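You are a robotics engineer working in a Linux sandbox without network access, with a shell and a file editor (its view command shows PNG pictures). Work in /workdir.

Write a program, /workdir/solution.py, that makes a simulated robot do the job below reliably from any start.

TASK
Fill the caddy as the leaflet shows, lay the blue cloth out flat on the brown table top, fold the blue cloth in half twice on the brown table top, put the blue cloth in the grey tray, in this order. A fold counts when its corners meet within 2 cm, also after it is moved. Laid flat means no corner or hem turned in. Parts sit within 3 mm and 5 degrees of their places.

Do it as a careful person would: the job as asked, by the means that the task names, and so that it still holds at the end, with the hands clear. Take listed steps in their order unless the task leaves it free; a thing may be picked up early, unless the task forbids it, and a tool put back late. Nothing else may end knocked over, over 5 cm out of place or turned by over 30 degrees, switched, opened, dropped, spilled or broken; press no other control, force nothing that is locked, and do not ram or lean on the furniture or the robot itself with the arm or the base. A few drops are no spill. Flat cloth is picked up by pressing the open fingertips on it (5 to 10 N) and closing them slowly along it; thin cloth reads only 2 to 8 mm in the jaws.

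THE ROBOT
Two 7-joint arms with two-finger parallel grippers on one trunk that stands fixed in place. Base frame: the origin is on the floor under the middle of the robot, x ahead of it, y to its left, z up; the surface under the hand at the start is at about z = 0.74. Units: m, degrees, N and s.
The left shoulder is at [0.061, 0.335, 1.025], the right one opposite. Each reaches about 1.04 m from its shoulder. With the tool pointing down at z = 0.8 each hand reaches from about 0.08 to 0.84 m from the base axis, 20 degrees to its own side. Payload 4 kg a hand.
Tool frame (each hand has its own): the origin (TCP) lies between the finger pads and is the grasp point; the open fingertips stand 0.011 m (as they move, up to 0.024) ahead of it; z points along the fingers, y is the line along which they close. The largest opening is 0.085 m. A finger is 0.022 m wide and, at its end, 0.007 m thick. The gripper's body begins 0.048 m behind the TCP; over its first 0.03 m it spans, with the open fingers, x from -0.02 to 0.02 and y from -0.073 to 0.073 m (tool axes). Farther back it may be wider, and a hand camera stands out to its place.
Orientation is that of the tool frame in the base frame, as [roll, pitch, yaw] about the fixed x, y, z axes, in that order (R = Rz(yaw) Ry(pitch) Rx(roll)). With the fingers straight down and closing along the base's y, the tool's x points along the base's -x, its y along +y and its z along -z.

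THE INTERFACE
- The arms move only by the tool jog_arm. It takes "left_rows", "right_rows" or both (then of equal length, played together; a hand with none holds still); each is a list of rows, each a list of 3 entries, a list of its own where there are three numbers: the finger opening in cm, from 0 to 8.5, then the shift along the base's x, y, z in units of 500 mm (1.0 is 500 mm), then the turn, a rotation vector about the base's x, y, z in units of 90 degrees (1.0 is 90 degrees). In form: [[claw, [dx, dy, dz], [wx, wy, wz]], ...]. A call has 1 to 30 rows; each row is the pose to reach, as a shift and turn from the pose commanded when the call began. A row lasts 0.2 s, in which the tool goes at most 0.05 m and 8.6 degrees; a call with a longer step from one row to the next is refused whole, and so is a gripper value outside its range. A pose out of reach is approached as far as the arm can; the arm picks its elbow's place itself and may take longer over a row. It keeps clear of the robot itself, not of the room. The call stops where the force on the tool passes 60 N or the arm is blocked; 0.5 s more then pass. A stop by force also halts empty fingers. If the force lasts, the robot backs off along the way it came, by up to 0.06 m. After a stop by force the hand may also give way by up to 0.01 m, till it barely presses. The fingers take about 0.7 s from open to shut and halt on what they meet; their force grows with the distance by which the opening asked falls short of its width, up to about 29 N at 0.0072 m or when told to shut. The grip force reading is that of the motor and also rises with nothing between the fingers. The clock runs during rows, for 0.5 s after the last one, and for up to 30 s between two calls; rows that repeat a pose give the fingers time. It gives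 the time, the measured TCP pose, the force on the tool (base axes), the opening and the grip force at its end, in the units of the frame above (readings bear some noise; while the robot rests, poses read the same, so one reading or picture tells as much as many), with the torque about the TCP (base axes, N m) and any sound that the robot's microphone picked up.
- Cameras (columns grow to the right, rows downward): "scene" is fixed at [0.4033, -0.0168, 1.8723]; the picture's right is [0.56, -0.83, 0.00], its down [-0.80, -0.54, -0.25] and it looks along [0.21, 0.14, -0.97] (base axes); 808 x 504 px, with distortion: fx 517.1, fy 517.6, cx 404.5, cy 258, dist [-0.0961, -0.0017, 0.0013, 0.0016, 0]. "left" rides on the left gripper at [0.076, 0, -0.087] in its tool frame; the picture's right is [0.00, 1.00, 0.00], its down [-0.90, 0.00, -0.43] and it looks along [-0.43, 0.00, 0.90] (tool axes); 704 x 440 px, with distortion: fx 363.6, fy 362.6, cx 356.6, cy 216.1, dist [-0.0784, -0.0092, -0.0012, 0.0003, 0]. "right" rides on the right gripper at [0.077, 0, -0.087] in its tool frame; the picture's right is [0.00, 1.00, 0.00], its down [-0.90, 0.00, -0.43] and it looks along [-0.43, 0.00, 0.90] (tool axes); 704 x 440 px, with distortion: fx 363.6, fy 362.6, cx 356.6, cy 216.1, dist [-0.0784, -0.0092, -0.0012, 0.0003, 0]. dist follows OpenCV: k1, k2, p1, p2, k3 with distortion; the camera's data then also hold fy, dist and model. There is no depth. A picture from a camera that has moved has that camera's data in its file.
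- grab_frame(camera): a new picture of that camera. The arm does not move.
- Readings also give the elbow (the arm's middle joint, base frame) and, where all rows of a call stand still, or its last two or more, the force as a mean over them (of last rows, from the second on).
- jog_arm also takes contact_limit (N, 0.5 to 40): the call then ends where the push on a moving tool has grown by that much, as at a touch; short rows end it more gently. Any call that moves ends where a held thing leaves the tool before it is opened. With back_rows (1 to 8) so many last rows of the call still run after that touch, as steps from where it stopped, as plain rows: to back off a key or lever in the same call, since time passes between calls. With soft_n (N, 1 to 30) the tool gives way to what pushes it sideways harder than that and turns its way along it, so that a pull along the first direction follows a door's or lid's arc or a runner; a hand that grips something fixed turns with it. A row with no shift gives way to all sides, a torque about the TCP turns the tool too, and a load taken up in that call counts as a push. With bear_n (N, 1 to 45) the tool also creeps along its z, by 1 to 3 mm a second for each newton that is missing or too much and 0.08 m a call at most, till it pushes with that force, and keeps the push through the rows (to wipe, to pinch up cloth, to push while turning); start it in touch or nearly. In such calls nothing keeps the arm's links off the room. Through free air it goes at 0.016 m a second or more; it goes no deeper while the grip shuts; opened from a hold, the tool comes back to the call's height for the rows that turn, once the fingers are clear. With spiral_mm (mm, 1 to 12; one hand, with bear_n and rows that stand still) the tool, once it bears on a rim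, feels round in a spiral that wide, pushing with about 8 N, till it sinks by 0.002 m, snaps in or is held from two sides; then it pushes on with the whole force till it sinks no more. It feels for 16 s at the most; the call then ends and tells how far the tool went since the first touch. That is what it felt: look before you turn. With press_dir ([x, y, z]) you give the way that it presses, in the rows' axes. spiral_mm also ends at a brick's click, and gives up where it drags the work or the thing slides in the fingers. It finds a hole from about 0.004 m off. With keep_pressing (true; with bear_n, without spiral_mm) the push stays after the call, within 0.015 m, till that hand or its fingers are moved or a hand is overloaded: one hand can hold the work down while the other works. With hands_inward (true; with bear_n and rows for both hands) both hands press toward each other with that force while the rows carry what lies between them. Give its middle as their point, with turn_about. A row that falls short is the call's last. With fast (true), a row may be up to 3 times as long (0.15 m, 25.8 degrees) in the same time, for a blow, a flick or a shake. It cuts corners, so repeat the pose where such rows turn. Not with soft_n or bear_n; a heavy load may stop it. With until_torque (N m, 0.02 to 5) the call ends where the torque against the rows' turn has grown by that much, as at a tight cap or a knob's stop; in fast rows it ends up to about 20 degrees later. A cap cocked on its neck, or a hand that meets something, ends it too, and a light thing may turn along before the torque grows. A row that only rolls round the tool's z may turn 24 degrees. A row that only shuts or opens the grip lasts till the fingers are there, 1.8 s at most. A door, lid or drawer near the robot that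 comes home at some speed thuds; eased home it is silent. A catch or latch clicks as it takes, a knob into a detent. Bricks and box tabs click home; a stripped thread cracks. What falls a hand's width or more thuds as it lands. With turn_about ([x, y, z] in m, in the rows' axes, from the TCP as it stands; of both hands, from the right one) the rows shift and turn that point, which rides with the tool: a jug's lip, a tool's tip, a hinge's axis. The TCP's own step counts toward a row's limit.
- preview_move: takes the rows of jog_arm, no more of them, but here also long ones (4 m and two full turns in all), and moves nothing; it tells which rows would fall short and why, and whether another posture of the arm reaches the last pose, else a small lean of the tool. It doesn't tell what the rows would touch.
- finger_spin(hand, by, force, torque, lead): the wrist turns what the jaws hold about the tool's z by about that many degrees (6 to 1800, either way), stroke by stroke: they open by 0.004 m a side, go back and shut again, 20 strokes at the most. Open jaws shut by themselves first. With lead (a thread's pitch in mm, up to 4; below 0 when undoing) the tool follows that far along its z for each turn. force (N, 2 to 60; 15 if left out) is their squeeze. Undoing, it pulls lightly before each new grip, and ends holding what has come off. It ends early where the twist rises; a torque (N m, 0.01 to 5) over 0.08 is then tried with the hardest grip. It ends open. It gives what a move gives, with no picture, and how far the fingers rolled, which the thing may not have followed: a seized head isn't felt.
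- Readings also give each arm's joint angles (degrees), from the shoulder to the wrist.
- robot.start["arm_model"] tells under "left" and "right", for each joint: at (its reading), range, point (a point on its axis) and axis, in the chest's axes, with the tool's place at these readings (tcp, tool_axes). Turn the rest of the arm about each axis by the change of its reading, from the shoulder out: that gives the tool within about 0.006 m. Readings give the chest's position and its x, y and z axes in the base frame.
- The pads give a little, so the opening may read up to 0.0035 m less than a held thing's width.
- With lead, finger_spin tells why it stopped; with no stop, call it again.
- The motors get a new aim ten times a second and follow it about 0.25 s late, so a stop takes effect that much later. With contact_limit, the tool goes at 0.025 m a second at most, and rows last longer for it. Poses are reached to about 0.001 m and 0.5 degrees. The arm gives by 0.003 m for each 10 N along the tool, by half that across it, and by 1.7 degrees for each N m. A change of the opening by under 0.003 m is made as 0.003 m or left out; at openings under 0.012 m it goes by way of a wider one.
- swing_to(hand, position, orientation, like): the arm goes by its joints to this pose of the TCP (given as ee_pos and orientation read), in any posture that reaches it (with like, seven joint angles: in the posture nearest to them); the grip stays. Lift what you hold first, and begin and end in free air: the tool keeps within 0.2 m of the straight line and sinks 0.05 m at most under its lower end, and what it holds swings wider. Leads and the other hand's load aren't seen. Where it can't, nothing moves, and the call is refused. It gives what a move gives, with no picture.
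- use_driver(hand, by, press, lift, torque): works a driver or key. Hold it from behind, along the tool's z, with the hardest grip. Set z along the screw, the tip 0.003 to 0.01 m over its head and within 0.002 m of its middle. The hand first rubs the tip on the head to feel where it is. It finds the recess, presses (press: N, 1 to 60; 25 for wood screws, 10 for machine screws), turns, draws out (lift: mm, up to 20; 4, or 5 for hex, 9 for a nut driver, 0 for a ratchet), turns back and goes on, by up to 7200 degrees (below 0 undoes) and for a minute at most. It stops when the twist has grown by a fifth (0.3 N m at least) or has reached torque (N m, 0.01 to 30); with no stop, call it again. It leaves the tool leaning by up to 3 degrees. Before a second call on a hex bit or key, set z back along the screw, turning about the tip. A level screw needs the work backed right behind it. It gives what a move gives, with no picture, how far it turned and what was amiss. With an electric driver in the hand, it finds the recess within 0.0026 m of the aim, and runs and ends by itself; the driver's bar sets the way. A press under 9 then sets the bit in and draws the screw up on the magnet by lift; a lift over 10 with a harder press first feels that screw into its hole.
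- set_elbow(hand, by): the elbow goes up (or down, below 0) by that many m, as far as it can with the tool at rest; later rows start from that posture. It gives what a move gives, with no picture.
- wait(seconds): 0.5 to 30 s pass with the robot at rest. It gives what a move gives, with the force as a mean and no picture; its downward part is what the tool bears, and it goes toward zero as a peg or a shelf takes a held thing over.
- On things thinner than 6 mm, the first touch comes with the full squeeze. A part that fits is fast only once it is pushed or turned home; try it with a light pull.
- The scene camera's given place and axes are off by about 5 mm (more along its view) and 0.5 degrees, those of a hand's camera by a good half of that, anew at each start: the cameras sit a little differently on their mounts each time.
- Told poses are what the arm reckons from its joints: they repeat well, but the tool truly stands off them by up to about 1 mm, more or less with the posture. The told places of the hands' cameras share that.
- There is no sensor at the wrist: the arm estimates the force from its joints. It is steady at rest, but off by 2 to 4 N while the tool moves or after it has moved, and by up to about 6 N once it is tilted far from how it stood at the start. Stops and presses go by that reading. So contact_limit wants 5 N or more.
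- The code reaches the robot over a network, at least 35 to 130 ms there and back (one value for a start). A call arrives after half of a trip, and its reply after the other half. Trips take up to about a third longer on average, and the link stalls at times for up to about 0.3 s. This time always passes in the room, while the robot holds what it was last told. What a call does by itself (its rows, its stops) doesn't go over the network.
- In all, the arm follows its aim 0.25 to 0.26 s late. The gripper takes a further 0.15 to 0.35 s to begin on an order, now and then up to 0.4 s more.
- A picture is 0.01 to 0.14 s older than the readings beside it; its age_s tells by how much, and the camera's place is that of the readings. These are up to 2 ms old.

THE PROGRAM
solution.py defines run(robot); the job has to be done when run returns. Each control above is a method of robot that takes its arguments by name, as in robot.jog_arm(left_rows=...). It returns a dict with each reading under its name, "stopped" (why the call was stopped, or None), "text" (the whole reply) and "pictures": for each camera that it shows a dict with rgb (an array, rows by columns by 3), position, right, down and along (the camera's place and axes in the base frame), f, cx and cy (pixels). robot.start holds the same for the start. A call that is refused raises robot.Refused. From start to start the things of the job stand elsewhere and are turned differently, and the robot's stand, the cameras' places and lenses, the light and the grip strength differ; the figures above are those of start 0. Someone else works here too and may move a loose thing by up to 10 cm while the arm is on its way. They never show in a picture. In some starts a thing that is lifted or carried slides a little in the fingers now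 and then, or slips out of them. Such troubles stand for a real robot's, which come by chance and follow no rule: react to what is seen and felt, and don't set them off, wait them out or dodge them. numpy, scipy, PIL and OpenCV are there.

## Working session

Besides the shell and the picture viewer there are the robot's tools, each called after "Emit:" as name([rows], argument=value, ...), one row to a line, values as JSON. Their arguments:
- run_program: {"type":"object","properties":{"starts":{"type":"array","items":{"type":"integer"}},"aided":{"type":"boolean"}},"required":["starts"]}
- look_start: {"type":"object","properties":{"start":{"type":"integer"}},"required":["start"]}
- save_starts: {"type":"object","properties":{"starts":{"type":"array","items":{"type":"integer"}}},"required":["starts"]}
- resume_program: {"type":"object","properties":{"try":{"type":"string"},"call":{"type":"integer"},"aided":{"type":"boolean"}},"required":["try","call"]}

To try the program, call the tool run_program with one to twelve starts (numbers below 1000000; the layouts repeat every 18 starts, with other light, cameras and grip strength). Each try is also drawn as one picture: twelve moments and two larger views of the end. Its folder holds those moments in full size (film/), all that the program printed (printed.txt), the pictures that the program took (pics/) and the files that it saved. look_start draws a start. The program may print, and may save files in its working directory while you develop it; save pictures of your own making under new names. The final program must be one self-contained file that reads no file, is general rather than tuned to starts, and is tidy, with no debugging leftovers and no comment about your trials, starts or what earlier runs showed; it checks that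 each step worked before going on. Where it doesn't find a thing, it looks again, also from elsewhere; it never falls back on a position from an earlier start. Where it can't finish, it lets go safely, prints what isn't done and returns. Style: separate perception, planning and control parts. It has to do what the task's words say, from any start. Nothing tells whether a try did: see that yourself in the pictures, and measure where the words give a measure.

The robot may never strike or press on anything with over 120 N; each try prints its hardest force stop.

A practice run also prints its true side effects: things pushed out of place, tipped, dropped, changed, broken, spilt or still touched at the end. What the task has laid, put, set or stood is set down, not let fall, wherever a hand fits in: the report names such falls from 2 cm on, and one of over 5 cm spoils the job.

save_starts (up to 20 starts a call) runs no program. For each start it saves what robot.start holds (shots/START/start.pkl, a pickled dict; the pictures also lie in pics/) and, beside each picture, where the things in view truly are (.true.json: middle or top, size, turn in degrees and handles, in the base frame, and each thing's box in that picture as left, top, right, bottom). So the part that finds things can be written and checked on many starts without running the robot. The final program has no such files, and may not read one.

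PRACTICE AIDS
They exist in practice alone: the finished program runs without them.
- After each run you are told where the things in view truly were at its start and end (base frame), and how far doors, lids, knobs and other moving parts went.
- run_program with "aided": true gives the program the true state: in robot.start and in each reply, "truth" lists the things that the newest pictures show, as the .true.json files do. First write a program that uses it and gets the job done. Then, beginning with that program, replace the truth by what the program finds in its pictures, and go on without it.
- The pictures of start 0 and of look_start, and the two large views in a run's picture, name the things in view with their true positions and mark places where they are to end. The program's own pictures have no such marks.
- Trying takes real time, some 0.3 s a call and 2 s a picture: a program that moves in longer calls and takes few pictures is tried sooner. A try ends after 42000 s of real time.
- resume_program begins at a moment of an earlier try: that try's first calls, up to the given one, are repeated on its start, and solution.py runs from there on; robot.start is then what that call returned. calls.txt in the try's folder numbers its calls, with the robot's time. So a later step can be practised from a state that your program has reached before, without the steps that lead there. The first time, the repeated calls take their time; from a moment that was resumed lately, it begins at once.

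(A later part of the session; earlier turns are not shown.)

```bash
cd /workdir && ls && ls src dev runs && wc -l src/*.py
```

```text
__pycache__
dev
pics
runs
shots
solution.py
src
start0
tmp
dev:
e1.py
e10.py
e11.py
e12.py
e13.py
e2.py
e3.py
e4.py
e5.py
e6.py
e7.py
e8.py
e9.py
ex.sh
explib.py
f1.py
hook.py
lib.py
mk.sh
mont.py
passes.py
show.py
t3.py
t4.py
t5.py
t6.py
t_cal.py
t_cal2.py
vis.py
x2.py

runs:
002_start0
003_start16
004_start1
004_start10
004_start13
004_start14
004_start17
004_start2
004_start3
004_start4
004_start5
004_start7
004_start8
004_start9
005_start1
005_start10
005_start13
005_start17
005_start4
005_start8
006_start17
007_start17
008_start17
009_start17
010_start17
011_start17
012_start17
013_start17
014_start17
015_start17
016_start1
016_start10
016_start14
016_start3
016_start7
016_start9

src:
00_head.py
10_geom.py
20_view.py
26_cloth.py
40_reach.py
46_plan_cloth.py
60_control.py
86_cloth_job.py
   33 src/00_head.py
   72 src/10_geom.py
  147 src/20_view.py
   72 src/26_cloth.py
   70 src/40_reach.py
  113 src/46_plan_cloth.py
  116 src/60_control.py
   50 src/86_cloth_job.py
  673 total
```

```bash
cd /workdir && cat src/00_head.py src/10_geom.py src/20_view.py
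```

```text
"""Fill the cleaning caddy, spread the blue cloth, fold it twice and put it in the grey tray.

Parts: geometry, perception (pictures to places), planning (places to poses),
control (poses to motion) and the job that ties them together.
Units are metres, degrees and newtons in the base frame; jaw openings are in cm.
"""
import itertools
import math
from dataclasses import dataclass, replace
from functools import cached_property

import cv2
import numpy as np
from scipy import ndimage
from scipy.optimize import least_squares
from scipy.spatial.transform import Rotation

HANDS = ("left", "right")
TABLE = 0.74                # height of the table top
TIP = 0.024                 # nearly shut fingertips stand this far ahead of the TCP
TOUCH = TABLE + TIP         # TCP height at which they meet the table
OPEN = 8.5
SHOULDER = {"left": np.array([0.061, 0.335, 1.025]), "right": np.array([0.061, -0.335, 1.025])}
UPPER_ARM, FOREARM, HAND_LENGTH = 0.421, 0.314, 0.31
WRIST_TURN = 148.0          # how far the last joint is turned either way
CLOTH = 0.285               # the cloth's side
CAMERA_IN_TOOL = np.array([0.076, 0.0, -0.087])


class Trouble(Exception):
    """A step that did not work."""


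# ---------------------------------------------------------------- geometry

POINTING_DOWN = Rotation.from_euler("xyz", [180, 0, 180], degrees=True)


def norm(v):
    return float(np.linalg.norm(v))


def unit(v):
    v = np.asarray(v, float)
    return v / max(norm(v), 1e-9)


def direction(angle):
    return np.array([math.cos(math.radians(angle)), math.sin(math.radians(angle))])


def bearing(v):
    return math.degrees(math.atan2(v[1], v[0]))


def leftward(v):
    return np.array([-v[1], v[0]])


def nearest_angle(angle, to, period=360.0):
    return to + (angle - to + period / 2) % period - period / 2


def at(xy, z):
    return np.array([xy[0], xy[1], z], float)


@dataclass(frozen=True, eq=False)
class Pose:
    """A tool pose. yaw is the way the hand's camera looks, and is not wrapped;
    lean is the way and the angle by which the fingers swing out from straight down."""
    pos: np.ndarray
    yaw: float
    lean: tuple = (0.0, 0.0)

    @property
    def rotation(self):
        swing = Rotation.from_rotvec([self.lean[1], -self.lean[0], 0.0], degrees=True)
        return swing * Rotation.from_euler("z", self.yaw, degrees=True) * POINTING_DOWN

    @property
    def xy(self):
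        return self.pos[:2]

    def at_height(self, z):
        return replace(self, pos=at(self.pos, z))

    def shifted(self, by):
        return replace(self, pos=self.pos + np.pad(np.asarray(by, float), (0, 3 - len(by))))

    def toward(self, other, share):
        lean = np.add(self.lean, share * np.subtract(other.lean, self.lean))
        return Pose(self.pos + share * (other.pos - self.pos), self.yaw + share * (other.yaw - self.yaw), tuple(lean))

    def turn_to(self, other):
        return math.hypot(other.yaw - self.yaw, norm(np.subtract(other.lean, self.lean)))


def pose_of(pos, rotation, yaw_near):
    along = rotation.apply([0, 0, 1.0])
    lean = unit(along[:2]) * math.degrees(math.acos(min(1.0, -along[2])))
    rest = Pose(pos, 0.0, tuple(lean)).rotation.inv() * rotation
    return Pose(np.array(pos, float), nearest_angle(-rest.as_rotvec(degrees=True)[2], yaw_near), tuple(lean))


# ---------------------------------------------------------------- perception: cameras

class View:
    """A picture and its camera. mount corrects the told place: a shift and a turn in the camera's axes."""

    def __init__(self, picture, mount=(0.0,) * 6):
        told = np.array([picture["right"], picture["down"], picture["along"]], float)
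        self.origin = np.asarray(picture["position"], float) + np.asarray(mount[:3]) @ told
        self.axes = cv2.Rodrigues(np.asarray(mount[3:], float))[0] @ told
        self.matrix = np.array([[picture["f"], 0, picture["cx"]], [0, picture["fy"], picture["cy"]], [0, 0, 1.0]])
        self.distortion = np.asarray(picture["dist"], float)
        self.picture = picture

    @cached_property
    def rgb(self):
        return np.asarray(self.picture["rgb"], np.float32)

    @cached_property
    def gripper(self):
        """The pixels that the hand's own wide open fingers may cover."""
        finger = np.array([(0.3, 0.11), (0.46, 0.11), (0.72, 0.38), (1.1, 0.4), (1.1, 0.7), (0.41, 0.7), (0.28, 0.32)])
        mask = np.zeros(self.rgb.shape[:2], np.uint8)
        for side in (-1, 1):
            cv2.fillPoly(mask, [np.int32(finger * [side, 1] * self.matrix[0, 0] + self.matrix[:2, 2])], 1)
        return mask > 0

    def project(self, points):
        local = (np.asarray(points, float) - self.origin) @ self.axes.T
        depth = np.maximum(local[..., 2], 1e-3)
        x, y = local[..., 0] / depth, local[..., 1] / depth
        r2 = x * x + y * y
        k1, k2, p1, p2, k3 = self.distortion
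        radial = 1 + r2 * (k1 + r2 * (k2 + r2 * k3))
        u = (x * radial + 2 * p1 * x * y + p2 * (r2 + 2 * x * x)) * self.matrix[0, 0] + self.matrix[0, 2]
        v = (y * radial + 2 * p2 * x * y + p1 * (r2 + 2 * y * y)) * self.matrix[1, 1] + self.matrix[1, 2]
        return np.where((r2 < 2.2)[..., None], np.stack([u, v], -1), -1000.0)

    def rays(self, pixels):
        pixels = np.asarray(pixels, float)
        flat = cv2.undistortPoints(pixels.reshape(-1, 1, 2), self.matrix, self.distortion).reshape(pixels.shape)
        return np.concatenate([flat, np.ones(flat.shape[:-1] + (1,))], -1) @ self.axes

    def on_level(self, pixels, z):
        rays = self.rays(pixels)
        return self.origin + rays * ((z - self.origin[2]) / rays[..., 2:])

    def shows(self, points, border=3):
        pixels = self.project(points)
        rows, columns = self.picture["rgb"].shape[:2]
        return np.all((pixels > border) & (pixels < [columns - 1 - border, rows - 1 - border]), -1)

    def sample(self, image, points, outside=0.0):
        return read_pixels(image, self.project(points), outside)


def read_pixels(image, pixels, outside=0.0):
    """The image at these (column, row) places."""
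    places = np.asarray(pixels, np.float32)
    table = places.reshape(-1, places.shape[-2], 2)
    values = cv2.remap(image, table[..., 0], table[..., 1], cv2.INTER_LINEAR, borderValue=(outside,) * 4)
    return values.reshape(places.shape[:-1] + image.shape[2:])


class Grid:
    """A level raster whose rows run along x and whose columns run along y."""

    def __init__(self, low, high, pitch):
        self.low, self.pitch = np.array(low, float), pitch
        self.xy = np.stack(np.meshgrid(*(np.arange(a, b, pitch) for a, b in zip(low, high)), indexing="ij"), -1)
        self.shape = self.xy.shape[:2]

    def level(self, z):
        return np.dstack([self.xy, np.full(self.shape, z)])

    def outline(self, mask):
        """The mask's outer edge, counter-clockwise in steps of one pitch."""
        contour = max(cv2.findContours(mask.astype(np.uint8), cv2.RETR_EXTERNAL, cv2.CHAIN_APPROX_NONE)[0], key=len)
        ring = ndimage.gaussian_filter1d(contour[:, 0, ::-1].astype(float), 1.2, axis=0, mode="wrap")
        if cv2.contourArea(ring.astype(np.float32), oriented=True) < 0:
            ring = ring[::-1]
        ring = np.vstack([ring, ring[:1]])
        length = np.r_[0, np.cumsum(np.linalg.norm(np.diff(ring, axis=0), axis=1))]
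        even = np.column_stack([np.interp(np.arange(length[-1]), length, ring[:, k]) for k in (0, 1)])
        return self.low + even * self.pitch


def largest_patch(mask):
    labels, count = ndimage.label(mask)
    return labels == 1 + np.argmax(np.bincount(labels.ravel())[1:]) if count else mask


def edges_near(image, pixels, normals, reach):
    """Along each normal, where the image rises most steeply, and how steeply."""
    steps = np.arange(-reach - 1, reach + 1.01, 0.25)
    profile = read_pixels(image, pixels[:, None] + steps[None, :, None] * normals[:, None], np.nan)
    slope = np.nan_to_num(ndimage.gaussian_filter1d(profile, 3, axis=1, order=1, mode="nearest")) * 4
    best = 4 + np.argmax(slope[:, 4:-4], 1)
    rows = np.arange(len(pixels))
    before, peak, after = (slope[rows, best + k] for k in (-2, 0, 2))
    fine = np.clip(0.25 * (before - after) / np.minimum(before - 2 * peak + after, -1e-9), -0.5, 0.5)
    return pixels + (steps[best] + fine)[:, None] * normals, peak


def pad_edges(opening):
    """The straight pieces of a wide open hand's outline as its camera sees them: for each finger,
    (one end, other end, the way off the pad) in the tool frame. The pads' corners are rounded."""
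    edges = []
    for side in (-1, 1):
        y, inward = side * opening / 2, [0, -side, 0]
        edges += [([-0.006, y, 0.011], [0.005, y, 0.011], inward),
                  ([-0.011, y, -0.019], [-0.011, y, 0.004], inward),
                  ([0.0102, y + side * 0.0008, 0.0086], [0.0102, y + side * 0.0024, 0.0086], [1, 0, 0])]
    return np.array(edges, float)


def find_mount(pictures, pose, opening):
    """How a hand's camera really sits, from its own open fingers. pose belongs to the last picture."""
    light = np.max([np.asarray(p["rgb"], np.float32).mean(2) for p in pictures], 0)
    edges = pad_edges(opening) @ pose.rotation.as_matrix().T
    points = pose.pos + np.linspace(edges[:, 0], edges[:, 1], 10, axis=1)
    told = View(pictures[-1])
    pixels = told.project(points)
    normals = np.array([leftward(unit(edge[-1] - edge[0])) for edge in pixels])
    off_pad = told.project(points[:, 0] + 0.001 * edges[:, 2]) - pixels[:, 0]
    normals = np.repeat(normals * np.sign(np.sum(normals * off_pad, 1))[:, None], 10, 0)
    points, pixels = points.reshape(-1, 3), pixels.reshape(-1, 2)

    shifts = np.stack(np.meshgrid(np.arange(-36, 37), np.arange(-36, 37)), -1).reshape(-1, 1, 2)
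    for finger in (slice(0, 30), slice(30, 60)):
        places, apart = pixels[finger] + shifts, 1.5 * normals[finger]
        contrast = np.log((read_pixels(light, places + apart) + 10) / (read_pixels(light, places - apart, 255) + 10))
        pixels[finger] += shifts[np.argmax(np.minimum(contrast, 0.8).sum(1))]

    mount, spread = np.zeros(6), np.repeat([0.003, 0.003], 3)
    for reach in (3, 2, 1.5):
        found, _ = edges_near(light, pixels, normals, reach)

        def misfit(trial):
            across = np.sum((View(pictures[-1], trial * spread).project(points) - found) * normals, 1)
            return np.concatenate([across / 1.2, trial])

        fit = least_squares(misfit, mount / spread, loss="soft_l1")
        mount = fit.x * spread
        pixels = View(pictures[-1], mount).project(points)
    return mount if np.percentile(np.abs(fit.fun[:-6]), 75) < 0.7 else None
```

```bash
cd /workdir && cat src/26_cloth.py src/40_reach.py src/46_plan_cloth.py
```

```text
# ---------------------------------------------------------------- perception: the cloth

def blueness(view):
    red, blue = (cv2.GaussianBlur(view.rgb[..., k], (0, 0), 0.7) for k in (0, 2))
    return (blue - red) / (blue + red + 24)


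def cloth_pixels(view):
    """1 on cloth, its grey sheen included."""
    tint = blueness(view)
    blue = (tint > 0.24) & (view.rgb[..., 1] > 1.15 * view.rgb[..., 0])
    blue = ndimage.binary_opening(blue, iterations=1)
    blue = ndimage.binary_dilation(blue, iterations=5, mask=tint > 0.05)
    return ndimage.binary_fill_holes(blue).astype(np.float32)


@dataclass(frozen=True, eq=False)
class Tip:
    """A point of the cloth's outline, the way into the cloth from it, and the angle there."""
    xy: np.ndarray
    inward: np.ndarray
    angle: float


class Cloth:
    """The cloth's outline from above, counter-clockwise in steps of a millimetre."""

    def __init__(self, outline, whole):
        self.outline, self.whole = outline, whole
        moments = cv2.moments(outline.astype(np.float32) * 1000)
        self.area = abs(moments["m00"]) / 1e6
        self.middle = np.array([moments["m10"], moments["m01"]]) / moments["m00"] / 1000

    def wedges(self, span):
        ahead, behind = (np.roll(self.outline, k, 0) - self.outline for k in (-span, span))
        first = np.arctan2(ahead[:, 1], ahead[:, 0])
        angle = (np.arctan2(behind[:, 1], behind[:, 0]) - first) % (2 * np.pi)
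        return np.degrees(angle), np.degrees(first + angle / 2)

    @cached_property
    def tips(self):
        (near, _), (wide, inward) = self.wedges(12), self.wedges(28)
        angle = (near + wide) / 2
        sharpest = (angle == ndimage.minimum_filter1d(angle, 31, mode="wrap")) & (angle < 148)
        return [Tip(self.outline[i], direction(inward[i]), angle[i]) for i in np.flatnonzero(sharpest)]

    @cached_property
    def box(self):
        """The corners of the smallest rectangle round it, counter-clockwise."""
        corners = cv2.boxPoints(cv2.minAreaRect(self.outline.astype(np.float32) * 1000)).astype(float) / 1000
        return np.array(sorted(corners, key=lambda c: bearing(c - self.middle)))


def find_cloth(views, near, reach=0.27):
    """The cloth round this place, as far as all views agree on it at some height."""
    grid = Grid(np.subtract(near, reach), np.add(near, reach), 0.001)
    images = [np.where(view.gripper, np.nan, cloth_pixels(view)) for view in views]
    covered = np.zeros(grid.shape, bool)
    for z in TABLE + np.array([0.002, 0.007, 0.012, 0.018, 0.025, 0.033]):
        seen = np.array([view.sample(image, grid.level(z), np.nan) for view, image in zip(views, images)])
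        if z < TABLE + 0.005:
            unseen = np.isnan(seen).all(0)
            covered |= (seen >= 0.5).any(0) & ~(seen < 0.5).any(0)
        else:
            covered |= (seen >= 0.5).all(0)
    covered = largest_patch(covered)
    if covered.sum() * grid.pitch ** 2 < 0.004:
        return None
    whole = not (ndimage.binary_dilation(covered, iterations=3) & ~ndimage.binary_erosion(~unseen)).any()
    return Cloth(grid.outline(covered), whole)


# ---------------------------------------------------------------- planning: reach and clearance

# Balls (tool frame, radius) that wrap the knuckles, the camera, the gripper's body and the wrist.
HAND_BALLS = np.array([[0, -0.04, -0.04, 0.022], [0, 0.04, -0.04, 0.022], [0.08, -0.028, -0.1, 0.024],
                       [0.08, 0.028, -0.1, 0.024], [0, 0, -0.1, 0.046], [0, 0, -0.2, 0.048], [0, 0, -0.3, 0.052]])


def free_yaw(hand, xy):
    """The yaw at which the last wrist joint stands in the middle of its range."""
    return bearing(np.asarray(xy)[:2] - SHOULDER[hand][:2]) - 180.0


def reach_margin(hand, pose):
    """Roughly how far (m) the pose lies inside what the arm can do with its elbow up and ahead."""
    along = pose.rotation.apply([0, 0, 1.0])
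    wrist = pose.pos - HAND_LENGTH * along - SHOULDER[hand]
    span = norm(wrist)
    if not 0.26 < span < 0.71:
        return min(span - 0.26, 0.71 - span)
    out = wrist / span
    up = unit(np.array([0, 0, 1.0]) - out[2] * out)
    ahead = (UPPER_ARM ** 2 - FOREARM ** 2 + span ** 2) / (2 * span)
    elbow = ahead * out + math.sqrt(UPPER_ARM ** 2 - ahead ** 2) * up
    bend = math.degrees(math.acos(np.clip(unit(wrist - elbow) @ along, -1, 1)))
    return min(span - 0.26, 0.71 - span, (112 - bend) * 0.003, elbow[:2] @ unit(wrist[:2]) - 0.09)


def within_reach(hand, pose):
    """The pose, leant away from the shoulder or toward it as far as the arm needs."""
    outward = unit(pose.xy - SHOULDER[hand][:2])
    best = (-math.inf, pose)
    for extra in sorted(range(-24, 42), key=abs):
        leant = replace(pose, lean=tuple(np.add(pose.lean, extra * outward)))
        margin = reach_margin(hand, leant)
        if margin > 0:
            return leant
        best = max(best, (margin, leant), key=lambda option: option[0])
    return best[1]


def tool_pose(hand, pos, yaw, period=360.0):
    """Fingers down at pos, with the yaw nearest to the one asked that the wrist can take."""
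    middle = free_yaw(hand, pos)
    yaw = np.clip(nearest_angle(yaw, middle, period), middle - WRIST_TURN, middle + WRIST_TURN)
    return within_reach(hand, Pose(np.array(pos, float), float(yaw)))


def hand_balls(pose):
    return pose.pos + pose.rotation.apply(HAND_BALLS[:, :3]), HAND_BALLS[:, 3]


def gap_between_hands(one, other):
    (a, radii), (b, _) = hand_balls(one), hand_balls(other)
    return float((np.linalg.norm(a[:, None] - b, axis=2) - radii[:, None] - radii).min())


def gap_to_posts(pose, jaws, posts):
    """How near the hand comes to upright posts (x, y, radius, top)."""
    if not len(posts):
        return math.inf
    posts = np.asarray(posts, float)
    fingers = np.array([[0, side * (jaws / 200 + 0.005), z] for side in (-1, 1) for z in (0.01, -0.015)])
    knuckles = np.array([[0, side * (jaws / 200 + 0.012), -0.04] for side in (-1, 1)])
    centres = pose.pos + pose.rotation.apply(np.vstack([fingers, knuckles, HAND_BALLS[:, :3]]))
    radii = np.r_[[0.012] * 4, [0.02] * 2, HAND_BALLS[:, 3]]
    beside = np.linalg.norm(centres[:, None, :2] - posts[:, :2], axis=2) - posts[:, 2]
    above = np.maximum(centres[:, 2:] - posts[:, 3], 0)
    return float((np.hypot(np.maximum(beside, 0), above) - radii[:, None]).min())


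# ---------------------------------------------------------------- planning: the cloth

SIDE = {"left": 1.0, "right": -1.0}
HANG = TABLE + CLOTH + 0.015        # TCP height at which the cloth hangs free from two corners


@dataclass(frozen=True)
class WorkArea:
    """The bare stretch of table on which the cloth is worked."""
    near: float
    right: float
    left: float

    def middle_y(self, width):
        low, high = self.right + width / 2 + 0.045, self.left - width / 2 - 0.12
        return float(np.clip(0.0, low, high)) if low < high else (2 * low + high) / 3


@dataclass(frozen=True)
class Hold:
    """Both hands on the cloth: where they pinch, how they are then turned from the line between
    them, and on which side of that line (1 or -1, seen along x once it runs along y) its edge lies."""
    pinches: dict
    twists: dict
    outward: float
    cost: float


def pair_poses(hold, middle, width, z, line=90.0):
    """The hands on either side of middle; line is the bearing from the right hand to the left."""
    return {h: tool_pose(h, at(middle + SIDE[h] * width / 2 * direction(line), z), line + hold.twists[h]) for h in HANDS}


def pinch_spot(tip, inset):
    """Far enough in from the tip that there is cloth under both fingers."""
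    narrow = 0.026 / math.tan(math.radians(min(tip.angle, 90) / 2)) - 0.011
    return tip.xy + tip.inward * float(np.clip(narrow, inset, max(inset, 0.034)))


def plan_hold(tips, cloth_middle, posts, inset=0.019):
    """The best way to take these two tips, one in each hand, or None."""
    holds = []
    for (left, right), flips in itertools.product(itertools.permutations(tips), itertools.product((0, 180), repeat=2)):
        line = nearest_angle(bearing(left.xy - right.xy), 90)
        if abs(line - 90) > 115:
            continue
        outward = 1.0 if (left.xy - cloth_middle) @ direction(line - 90) > 0 else -1.0
        pinches, twists, cost = {}, {}, abs(line - 90) / 180
        for hand, tip, flip in zip(HANDS, (left, right), flips):
            yaw = bearing(tip.inward) + flip
            pinches[hand] = tool_pose(hand, at(pinch_spot(tip, inset), TOUCH), yaw)
            twists[hand] = bearing([-outward, -SIDE[hand]]) + flip - 90
            laid = tool_pose(hand, at(cloth_middle * [1, 0] + [0, SIDE[hand] * 0.12 - 0.05], TOUCH), 90 + twists[hand])
            askew = abs(nearest_angle(pinches[hand].yaw - yaw, 0))
            wrung = abs(laid.yaw - (pinches[hand].yaw + 90 - line)) + abs(nearest_angle(laid.yaw - 90 - twists[hand], 0))
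            cost += askew / 30 + (wrung / 100) ** 2 + flip / 1800
        if gap_between_hands(*pinches.values()) > 0.012 and all(gap_to_posts(p, 4, posts) > 0.006 for p in pinches.values()):
            holds.append(Hold(pinches, twists, outward, cost))
    return min(holds, key=lambda hold: hold.cost, default=None)


def plan_spreading(cloth, posts, let_go, tried):
    """The hold most likely to have two neighbouring corners. let_go is where the hands last left
    the cloth: what hung lowest from them is more likely a corner. tried are pinches that failed."""
    options = []
    for pair in itertools.combinations(cloth.tips, 2):
        apart = norm(pair[0].xy - pair[1].xy)
        if not 0.11 < apart < CLOTH + 0.02:
            continue
        cost = 4 * (CLOTH - apart)
        for tip in pair:
            cost += max(0.0, tip.angle - 92) / 25 + max(0.0, tip.angle - 60) / 150
            cost += 0.5 * any(norm(tip.xy - xy) < 0.05 for xy in let_go)
            cost += 0.6 * sum(norm(tip.xy - xy) < 0.045 for xy in tried)
        hold = plan_hold(pair, cloth.middle, posts)
        if hold:
            options.append((cost + 0.4 * hold.cost, hold))
    return min(options, key=lambda option: option[0], default=(0, None))[1]


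def carrying_path(hold, start, middle, width, z, line=90.0):
    """From the hands' poses straight up, then across and round with the cloth hanging between them."""
    span = start["left"].xy - start["right"].xy
    first_middle, first_line = start["right"].xy + span / 2, nearest_angle(bearing(span), line)
    end = pair_poses(hold, middle, width, z, line)
    path = {h: [] for h in HANDS}
    for share, height in ((0, 0.45), (0.05, 0.8), (0.3, 1), (0.55, 1), (0.8, 1), (1, 1)):
        centre = first_middle + share * (middle - first_middle)
        half = (norm(span) - 0.006 + share * (width - norm(span) + 0.006)) / 2
        for h in HANDS:
            xy = centre + SIDE[h] * half * direction(first_line + share * (line - first_line))
            yaw = start[h].yaw + share * (end[h].yaw - start[h].yaw)
            path[h].append(within_reach(h, Pose(at(xy, TOUCH + height * (z - TOUCH)), yaw)))
    return path


def paths_through(hold, stations, width, line=90.0):
    """Both hands' waypoints for a list of (middle, z)."""
    poses = [pair_poses(hold, middle, width, z, line) for middle, z in stations]
    return {h: [p[h] for p in poses] for h in HANDS}


def laying_stations(end, way, length):
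    """Down and along, so that a cloth of this length trails out flat behind the hands."""
    top = TABLE + length
    return [(end - way * back, z) for back, z in
            ((length + 0.045, top + 0.015), (length + 0.005, top - 0.015), (0.04, TOUCH + 0.028), (0, TOUCH + 0.01))]


def cloth_view_poses(xy):
    return {h: tool_pose(h, at([xy[0], xy[1] + SIDE[h] * 0.13], 1.06), -90 * SIDE[h]) for h in HANDS}
```

```bash
cd /workdir && cat src/60_control.py src/86_cloth_job.py dev/hook.py dev/f1.py dev/lib.py dev/mk.sh
```

```text
# ---------------------------------------------------------------- control

class Arms:
    """Moves both arms along poses and keeps their latest readings."""

    def __init__(self, robot):
        self.robot = robot
        self.reading = robot.start
        self.jaws = {h: min(OPEN, 100 * self.opening(h)) if self.opening(h) > 0.012 else 0.0 for h in HANDS}

    def pose(self, hand):
        pos = self.reading[hand + "_ee_pos"]
        rotation = Rotation.from_euler("xyz", self.reading[hand + "_orientation"], degrees=True)
        last_joint = self.reading[hand + "_joint angles"][6]
        return pose_of(pos, rotation, free_yaw(hand, pos) + (last_joint if hand == "right" else -last_joint))

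    def opening(self, hand):
        return self.reading[hand + "_opening"]

    def force(self, hand):
        return np.array(self.reading[hand + "_force"])

    def jog(self, rows, **options):
        """One call; rows gives each hand's (pose, jaws) row by row. Returns why it stopped."""
        arguments = {}
        for hand, steps in rows.items():
            now = self.pose(hand)
            back = now.rotation.inv()
            arguments[hand + "_rows"] = [[float(jaws), ((pose.pos - now.pos) / 0.5).tolist(),
                                          ((pose.rotation * back).as_rotvec(degrees=True) / 90).tolist()]
                                         for pose, jaws in steps]
            self.jaws[hand] = steps[-1][1]
        self.reading = self.robot.jog_arm(**arguments, **options)
        return self.reading["stopped"]

    def follow(self, paths, jaws=None, step=0.04, turn=8.0, hold=0, **options):
        """Takes the hands through their waypoints in step with each other. Returns why it stopped."""
        jaws = {h: self.jaws[h] if jaws is None else jaws for h in paths}
        legs = max(map(len, paths.values()))
        paths = {h: [self.pose(h), *p] + [p[-1]] * (legs - len(p)) for h, p in paths.items()}
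        rows = {h: [] for h in paths}
        for i in range(legs):
            count = max(math.ceil(max(norm(p[i + 1].pos - p[i].pos) / step, p[i].turn_to(p[i + 1]) / turn, 1e-6))
                        for p in paths.values())
            for h, p in paths.items():
                rows[h] += [p[i].toward(p[i + 1], (k + 1) / count) for k in range(count)]
        rows = {h: r + r[-1:] * hold for h, r in rows.items()}
        total, done = max(map(len, rows.values())), 0
        while done < total:
            end = min(total, done + 30)
            for h, r in rows.items():
                now = self.pose(h)
                end = next((k for k in range(done + 1, end) if now.turn_to(r[k]) > 170), end)
            stopped = self.jog({h: [(p, jaws[h]) for p in r[done:end]] for h, r in rows.items()}, **options)
            if stopped:
                return stopped
            for h, r in rows.items():
                if norm(r[end - 1].pos - self.pose(h).pos) > 0.012 or r[end - 1].turn_to(self.pose(h)) > 5:
                    return f"the {h} arm fell short"
            done = end
        return None

    def go(self, paths, **options):
        """As follow, for moves that have to arrive."""
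        stopped = self.follow(paths, **options)
        if stopped:
            raise Trouble(stopped)

    def set_jaws(self, hands, jaws):
        self.jog({h: [(self.pose(h), jaws)] for h in hands})

    def travel(self, goals, jaws=None, over=0.0):
        """A quick move through free air, first up to the height over."""
        paths = {}
        for h, goal in goals.items():
            here = self.pose(h)
            z = max(over, min(here.pos[2], goal.pos[2]))
            rise = replace(here, pos=at(here.xy, max(z, here.pos[2])))
            arrive = replace(goal, pos=at(goal.xy, max(z, goal.pos[2])))
            paths[h] = [rise, within_reach(h, replace(rise.toward(arrive, 0.5), lean=(0, 0))), arrive, goal]
        self.go(paths, jaws=jaws, step=0.08, turn=20, fast=True, hold=1)

    def bear(self, openings, push):
        """Presses the fingertips down while each hand goes through its openings."""
        # A hair's shift from row to row keeps the rows from waiting for the fingers.
        rows = {h: [(self.pose(h).shifted([0.00015 * (k % 2)]), jaws) for k, jaws in enumerate(steps)]
                for h, steps in openings.items()}
        self.jog(rows, bear_n=push)

    def pinch(self, poses, jaws, push=8.0):
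        """From just above, presses the open fingertips on the cloth and closes them along it."""
        self.follow({h: [pose.at_height(TOUCH + 0.003)] for h, pose in poses.items()}, step=0.015)
        self.bear({h: [self.jaws[h], self.jaws[h], self.jaws[h] * 0.55, 0.0] for h in poses}, push)
        self.go({h: [self.pose(h).shifted([0, 0, 0.015])] for h in poses})

    def unpinch(self, hands, jaws=4.0, push=6.0):
        """Sets the pinched cloth down and smooths the pinch out by opening the fingers on it."""
        self.follow({h: [self.pose(h).at_height(TOUCH + 0.003)] for h in hands}, step=0.012)
        self.bear({h: [0.0, 0.0, 0.0, jaws / 2, jaws] for h in hands}, push)
        self.go({h: [self.pose(h).shifted([0, 0, 0.05])] for h in hands}, step=0.025)


class Eyes:
    """Takes pictures with the hands' cameras."""

    def __init__(self, robot):
        self.robot = robot
        self.mounts = {h: np.zeros(6) for h in HANDS}

    def picture(self, hand):
        return self.robot.grab_frame(camera=hand)["pictures"][hand]

    def look(self, hand):
        return View(self.picture(hand), self.mounts[hand])


# ---------------------------------------------------------------- the job: the cloth

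class ClothWork:
    def __init__(self, arms, eyes, area, posts, whereabouts):
        self.arms, self.eyes, self.area, self.posts = arms, eyes, area, posts
        self.whereabouts = np.asarray(whereabouts, float)

    def look(self):
        for _ in range(3):
            self.arms.travel(cloth_view_poses(self.whereabouts), OPEN, over=0.9)
            cloth = find_cloth([self.eyes.look(h) for h in HANDS], self.whereabouts)
            if cloth is None:
                raise Trouble("the cloth is not in sight")
            self.whereabouts = cloth.middle
            if cloth.whole:
                break
        return cloth

    def held(self):
        return [h for h in HANDS if self.arms.opening(h) > 0.0011]

    def spacing(self):
        return norm(self.arms.pose("left").xy - self.arms.pose("right").xy)

    def take(self, hold, jaws=3.8):
        self.arms.travel({h: p.at_height(0.815) for h, p in hold.pinches.items()}, jaws, over=0.89)
        self.arms.pinch(hold.pinches, jaws)
        return self.held()

    def stretch(self, most=0.41):
        """Draws the hands apart till the cloth between them is taut. Returns their spacing, eased."""
        here = {h: self.arms.pose(h) for h in HANDS}
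        line, room = unit(here["left"].xy - here["right"].xy), most - self.spacing()
        self.arms.follow({h: [p.shifted(SIDE[h] * room / 2 * line)] for h, p in here.items()}, step=0.01, contact_limit=5)
        return self.spacing() - 0.012

    def spread_once(self, hold):
        way = np.array([hold.outward, 0.0])
        end_x = self.area.near + CLOTH / 2 + hold.outward * (CLOTH / 2 - 0.015)
        hang = laying_stations(np.array([end_x, self.area.middle_y(CLOTH)]), way, CLOTH)[0]
        start = {h: self.arms.pose(h) for h in HANDS}
        self.arms.go(carrying_path(hold, start, hang[0], max(0.17, self.spacing() - 0.015), hang[1]), step=0.04)
        width = self.stretch()
        end = np.array([end_x, self.area.middle_y(width + 0.03)])
        self.arms.go(paths_through(hold, laying_stations(end, way, CLOTH), width), step=0.03)
        self.arms.unpinch(HANDS)
        self.whereabouts = end - way * CLOTH / 2
        return [self.arms.pose(h).xy for h in HANDS]



# ================= dev hooks
import pickle, time
def log(*a):
    with open('log.txt','a') as f: print(*a,file=f)
class Spy:
    def __init__(s,robot):
        s.r=robot; s.start=robot.start; s.Refused=robot.Refused; s.T={}; s.n=0; s.t0=time.time(); s.last=robot.start; s.upd(robot.start); s.k=0
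    def upd(s,r):
        for t in r.get('truth',[]): s.T[t['name']]=t
    def __getattr__(s,name):
        def call(**kw):
            r=getattr(s.r,name)(**kw); s.n+=1; s.upd(r)
            if 'left_ee_pos' in r: s.last=r
            if name=='grab_frame':
                import sys; f=sys._getframe(1); names=[]
                while f and len(names)<4:
                    if f.f_code.co_name not in('picture','<listcomp>','<dictcomp>'): names.append(f.f_code.co_name)
                    f=f.f_back
                cam=kw['camera']; s.k+=1; tag=names[1] if names[0]=='look' and len(names)>1 else names[0]
                pickle.dump((r['pictures'][cam],dict(s.T),{k:v for k,v in s.last.items() if k not in('pictures','truth')}),open(f'p{s.n:03d}{cam[0]}_{tag}.pkl','wb'))
            elif r.get('stopped'): log('  STOP',s.n,str(r['stopped'])[:110])
            return r
        return call
    def say(s,tag,hs=HANDS,cloth=True):
        L=s.last; t=s.T.get('blue cloth')
        log(tag,f"#{s.n} t{L['t']:.0f} rt{time.time()-s.t0:.0f}",*[f"|{h[0]} {(np.array(L[h+'_ee_pos'])*1000).round().astype(int).tolist()} F{np.round(L[h+'_force']).astype(int).tolist()} o{L[h+'_opening']*1000:.1f}".replace(', ',',') for h in hs],
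            *([str((np.array(t['own_corners'])*1000-[0,0,740]).round().astype(int).tolist()).replace(' ',''),t.get('lies_open')] if t and cloth else []))
def trace(cls,name,hs=HANDS,cloth=True):
    f=getattr(cls,name)
    def g(self,*a,**k):
        try: r=f(self,*a,**k)
        except Trouble as e: SPY.say(name+' TROUBLE '+str(e),hs,cloth); raise
        SPY.say(name+(' -> '+str(np.round(r,3)) if isinstance(r,(float,bool,np.bool_)) else ''),hs,cloth); return r
    setattr(cls,name,g)
def dev_survey(arms,eyes):
    pics={h:[] for h in HANDS}
    for y in(0.5,0.3,0.12):
        arms.travel({h:tool_pose(h,[0.53,SIDE[h]*y,1.07],-90*SIDE[h]) for h in HANDS},OPEN)
        for h in HANDS: pics[h].append(eyes.picture(h))
    for h in HANDS:
        m=find_mount(pics[h],arms.pose(h),arms.opening(h)); log('mount',h,None if m is None else (m*1000).round(1))
        if m is not None: eyes.mounts[h]=m
def dev_park(arms):
    T=SPY.T; t=T['cloth tray']; c=np.array(t['top'][:2]); a=(t['yaw']+45)%90-45; tb=T['brown table top']['top']
    near=max(tb[0]-0.395+0.02,0.33); p=tool_pose('right',at(c-0.105*direction(a),0.773),-270+a)
    arms.travel(dict(left=tool_pose('left',[0.45,0.35,1.0],-120),right=p.at_height(0.82)),3.0,over=0.9); arms.go(dict(right=[p]))
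    arms.set_jaws(['right'],0); q=tool_pose('right',[near+0.345,tb[1]-0.02,0.773],-270); arms.go(dict(right=[q]),step=0.03); arms.set_jaws(['right'],3); arms.go(dict(right=[q.at_height(0.86)]))
    cd=T['cleaning caddy']; posts=[[*(np.array(cd['centre'][:2])+k*direction(cd['yaw'])),0.035,0.80] for k in(-.075,-.025,.025,.075)]
    low=min(p[1] for p in posts)-0.035
    posts+=[[*T[n]['centre'][:2],0.02,T[n]['foot_top_z'][1]] for n in('screen cleaner','dusting brush','swab tube','putty tub') if n in T]
    return WorkArea(near,tb[1]-0.17,min(low,tb[1]+0.4)),posts
for n in('take','stretch','spread_once'): trace(ClothWork,n)
def run(robot):
    global SPY; SPY=robot=Spy(robot); arms=Arms(robot); eyes=Eyes(robot)
    dev_survey(arms,eyes); area,posts=dev_park(arms); log(area)
    w=ClothWork(arms,eyes,area,posts,SPY.T['blue cloth']['centre'][:2]); let_go=[]; tried=[]; passes=0
    for i in range(7):
        c=w.look(); SPY.say(f'LOOK area {c.area/CLOTH**2:.2f}',[])
        if passes==3: break
        hold=plan_spreading(c,posts,let_go,tried)
        if hold is None: log('no hold'); break
        got=w.take(hold)
        if len(got)<2:
            tried+=[hold.pinches[h].xy for h in HANDS if h not in got]; arms.unpinch(HANDS); continue
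        let_go=w.spread_once(hold); tried=[]; passes+=1
import glob,pickle,sys,os
for _f in sorted(glob.glob('/workdir/src/[0-5]*.py')): exec(compile(open(_f).read(),_f,'exec'))
def load(f):
    p,T,R=pickle.load(open(f,'rb')); return p,T,R
def rpose(R,h): return pose_of(R[h+'_ee_pos'],Rotation.from_euler('xyz',R[h+'_orientation'],degrees=True),-180)
S12=[1,2,3,4,5,7,8,9,10,13,14,17]
cat src/*.py dev/hook.py dev/$1.py > solution.py; python3 -m py_compile solution.py
```

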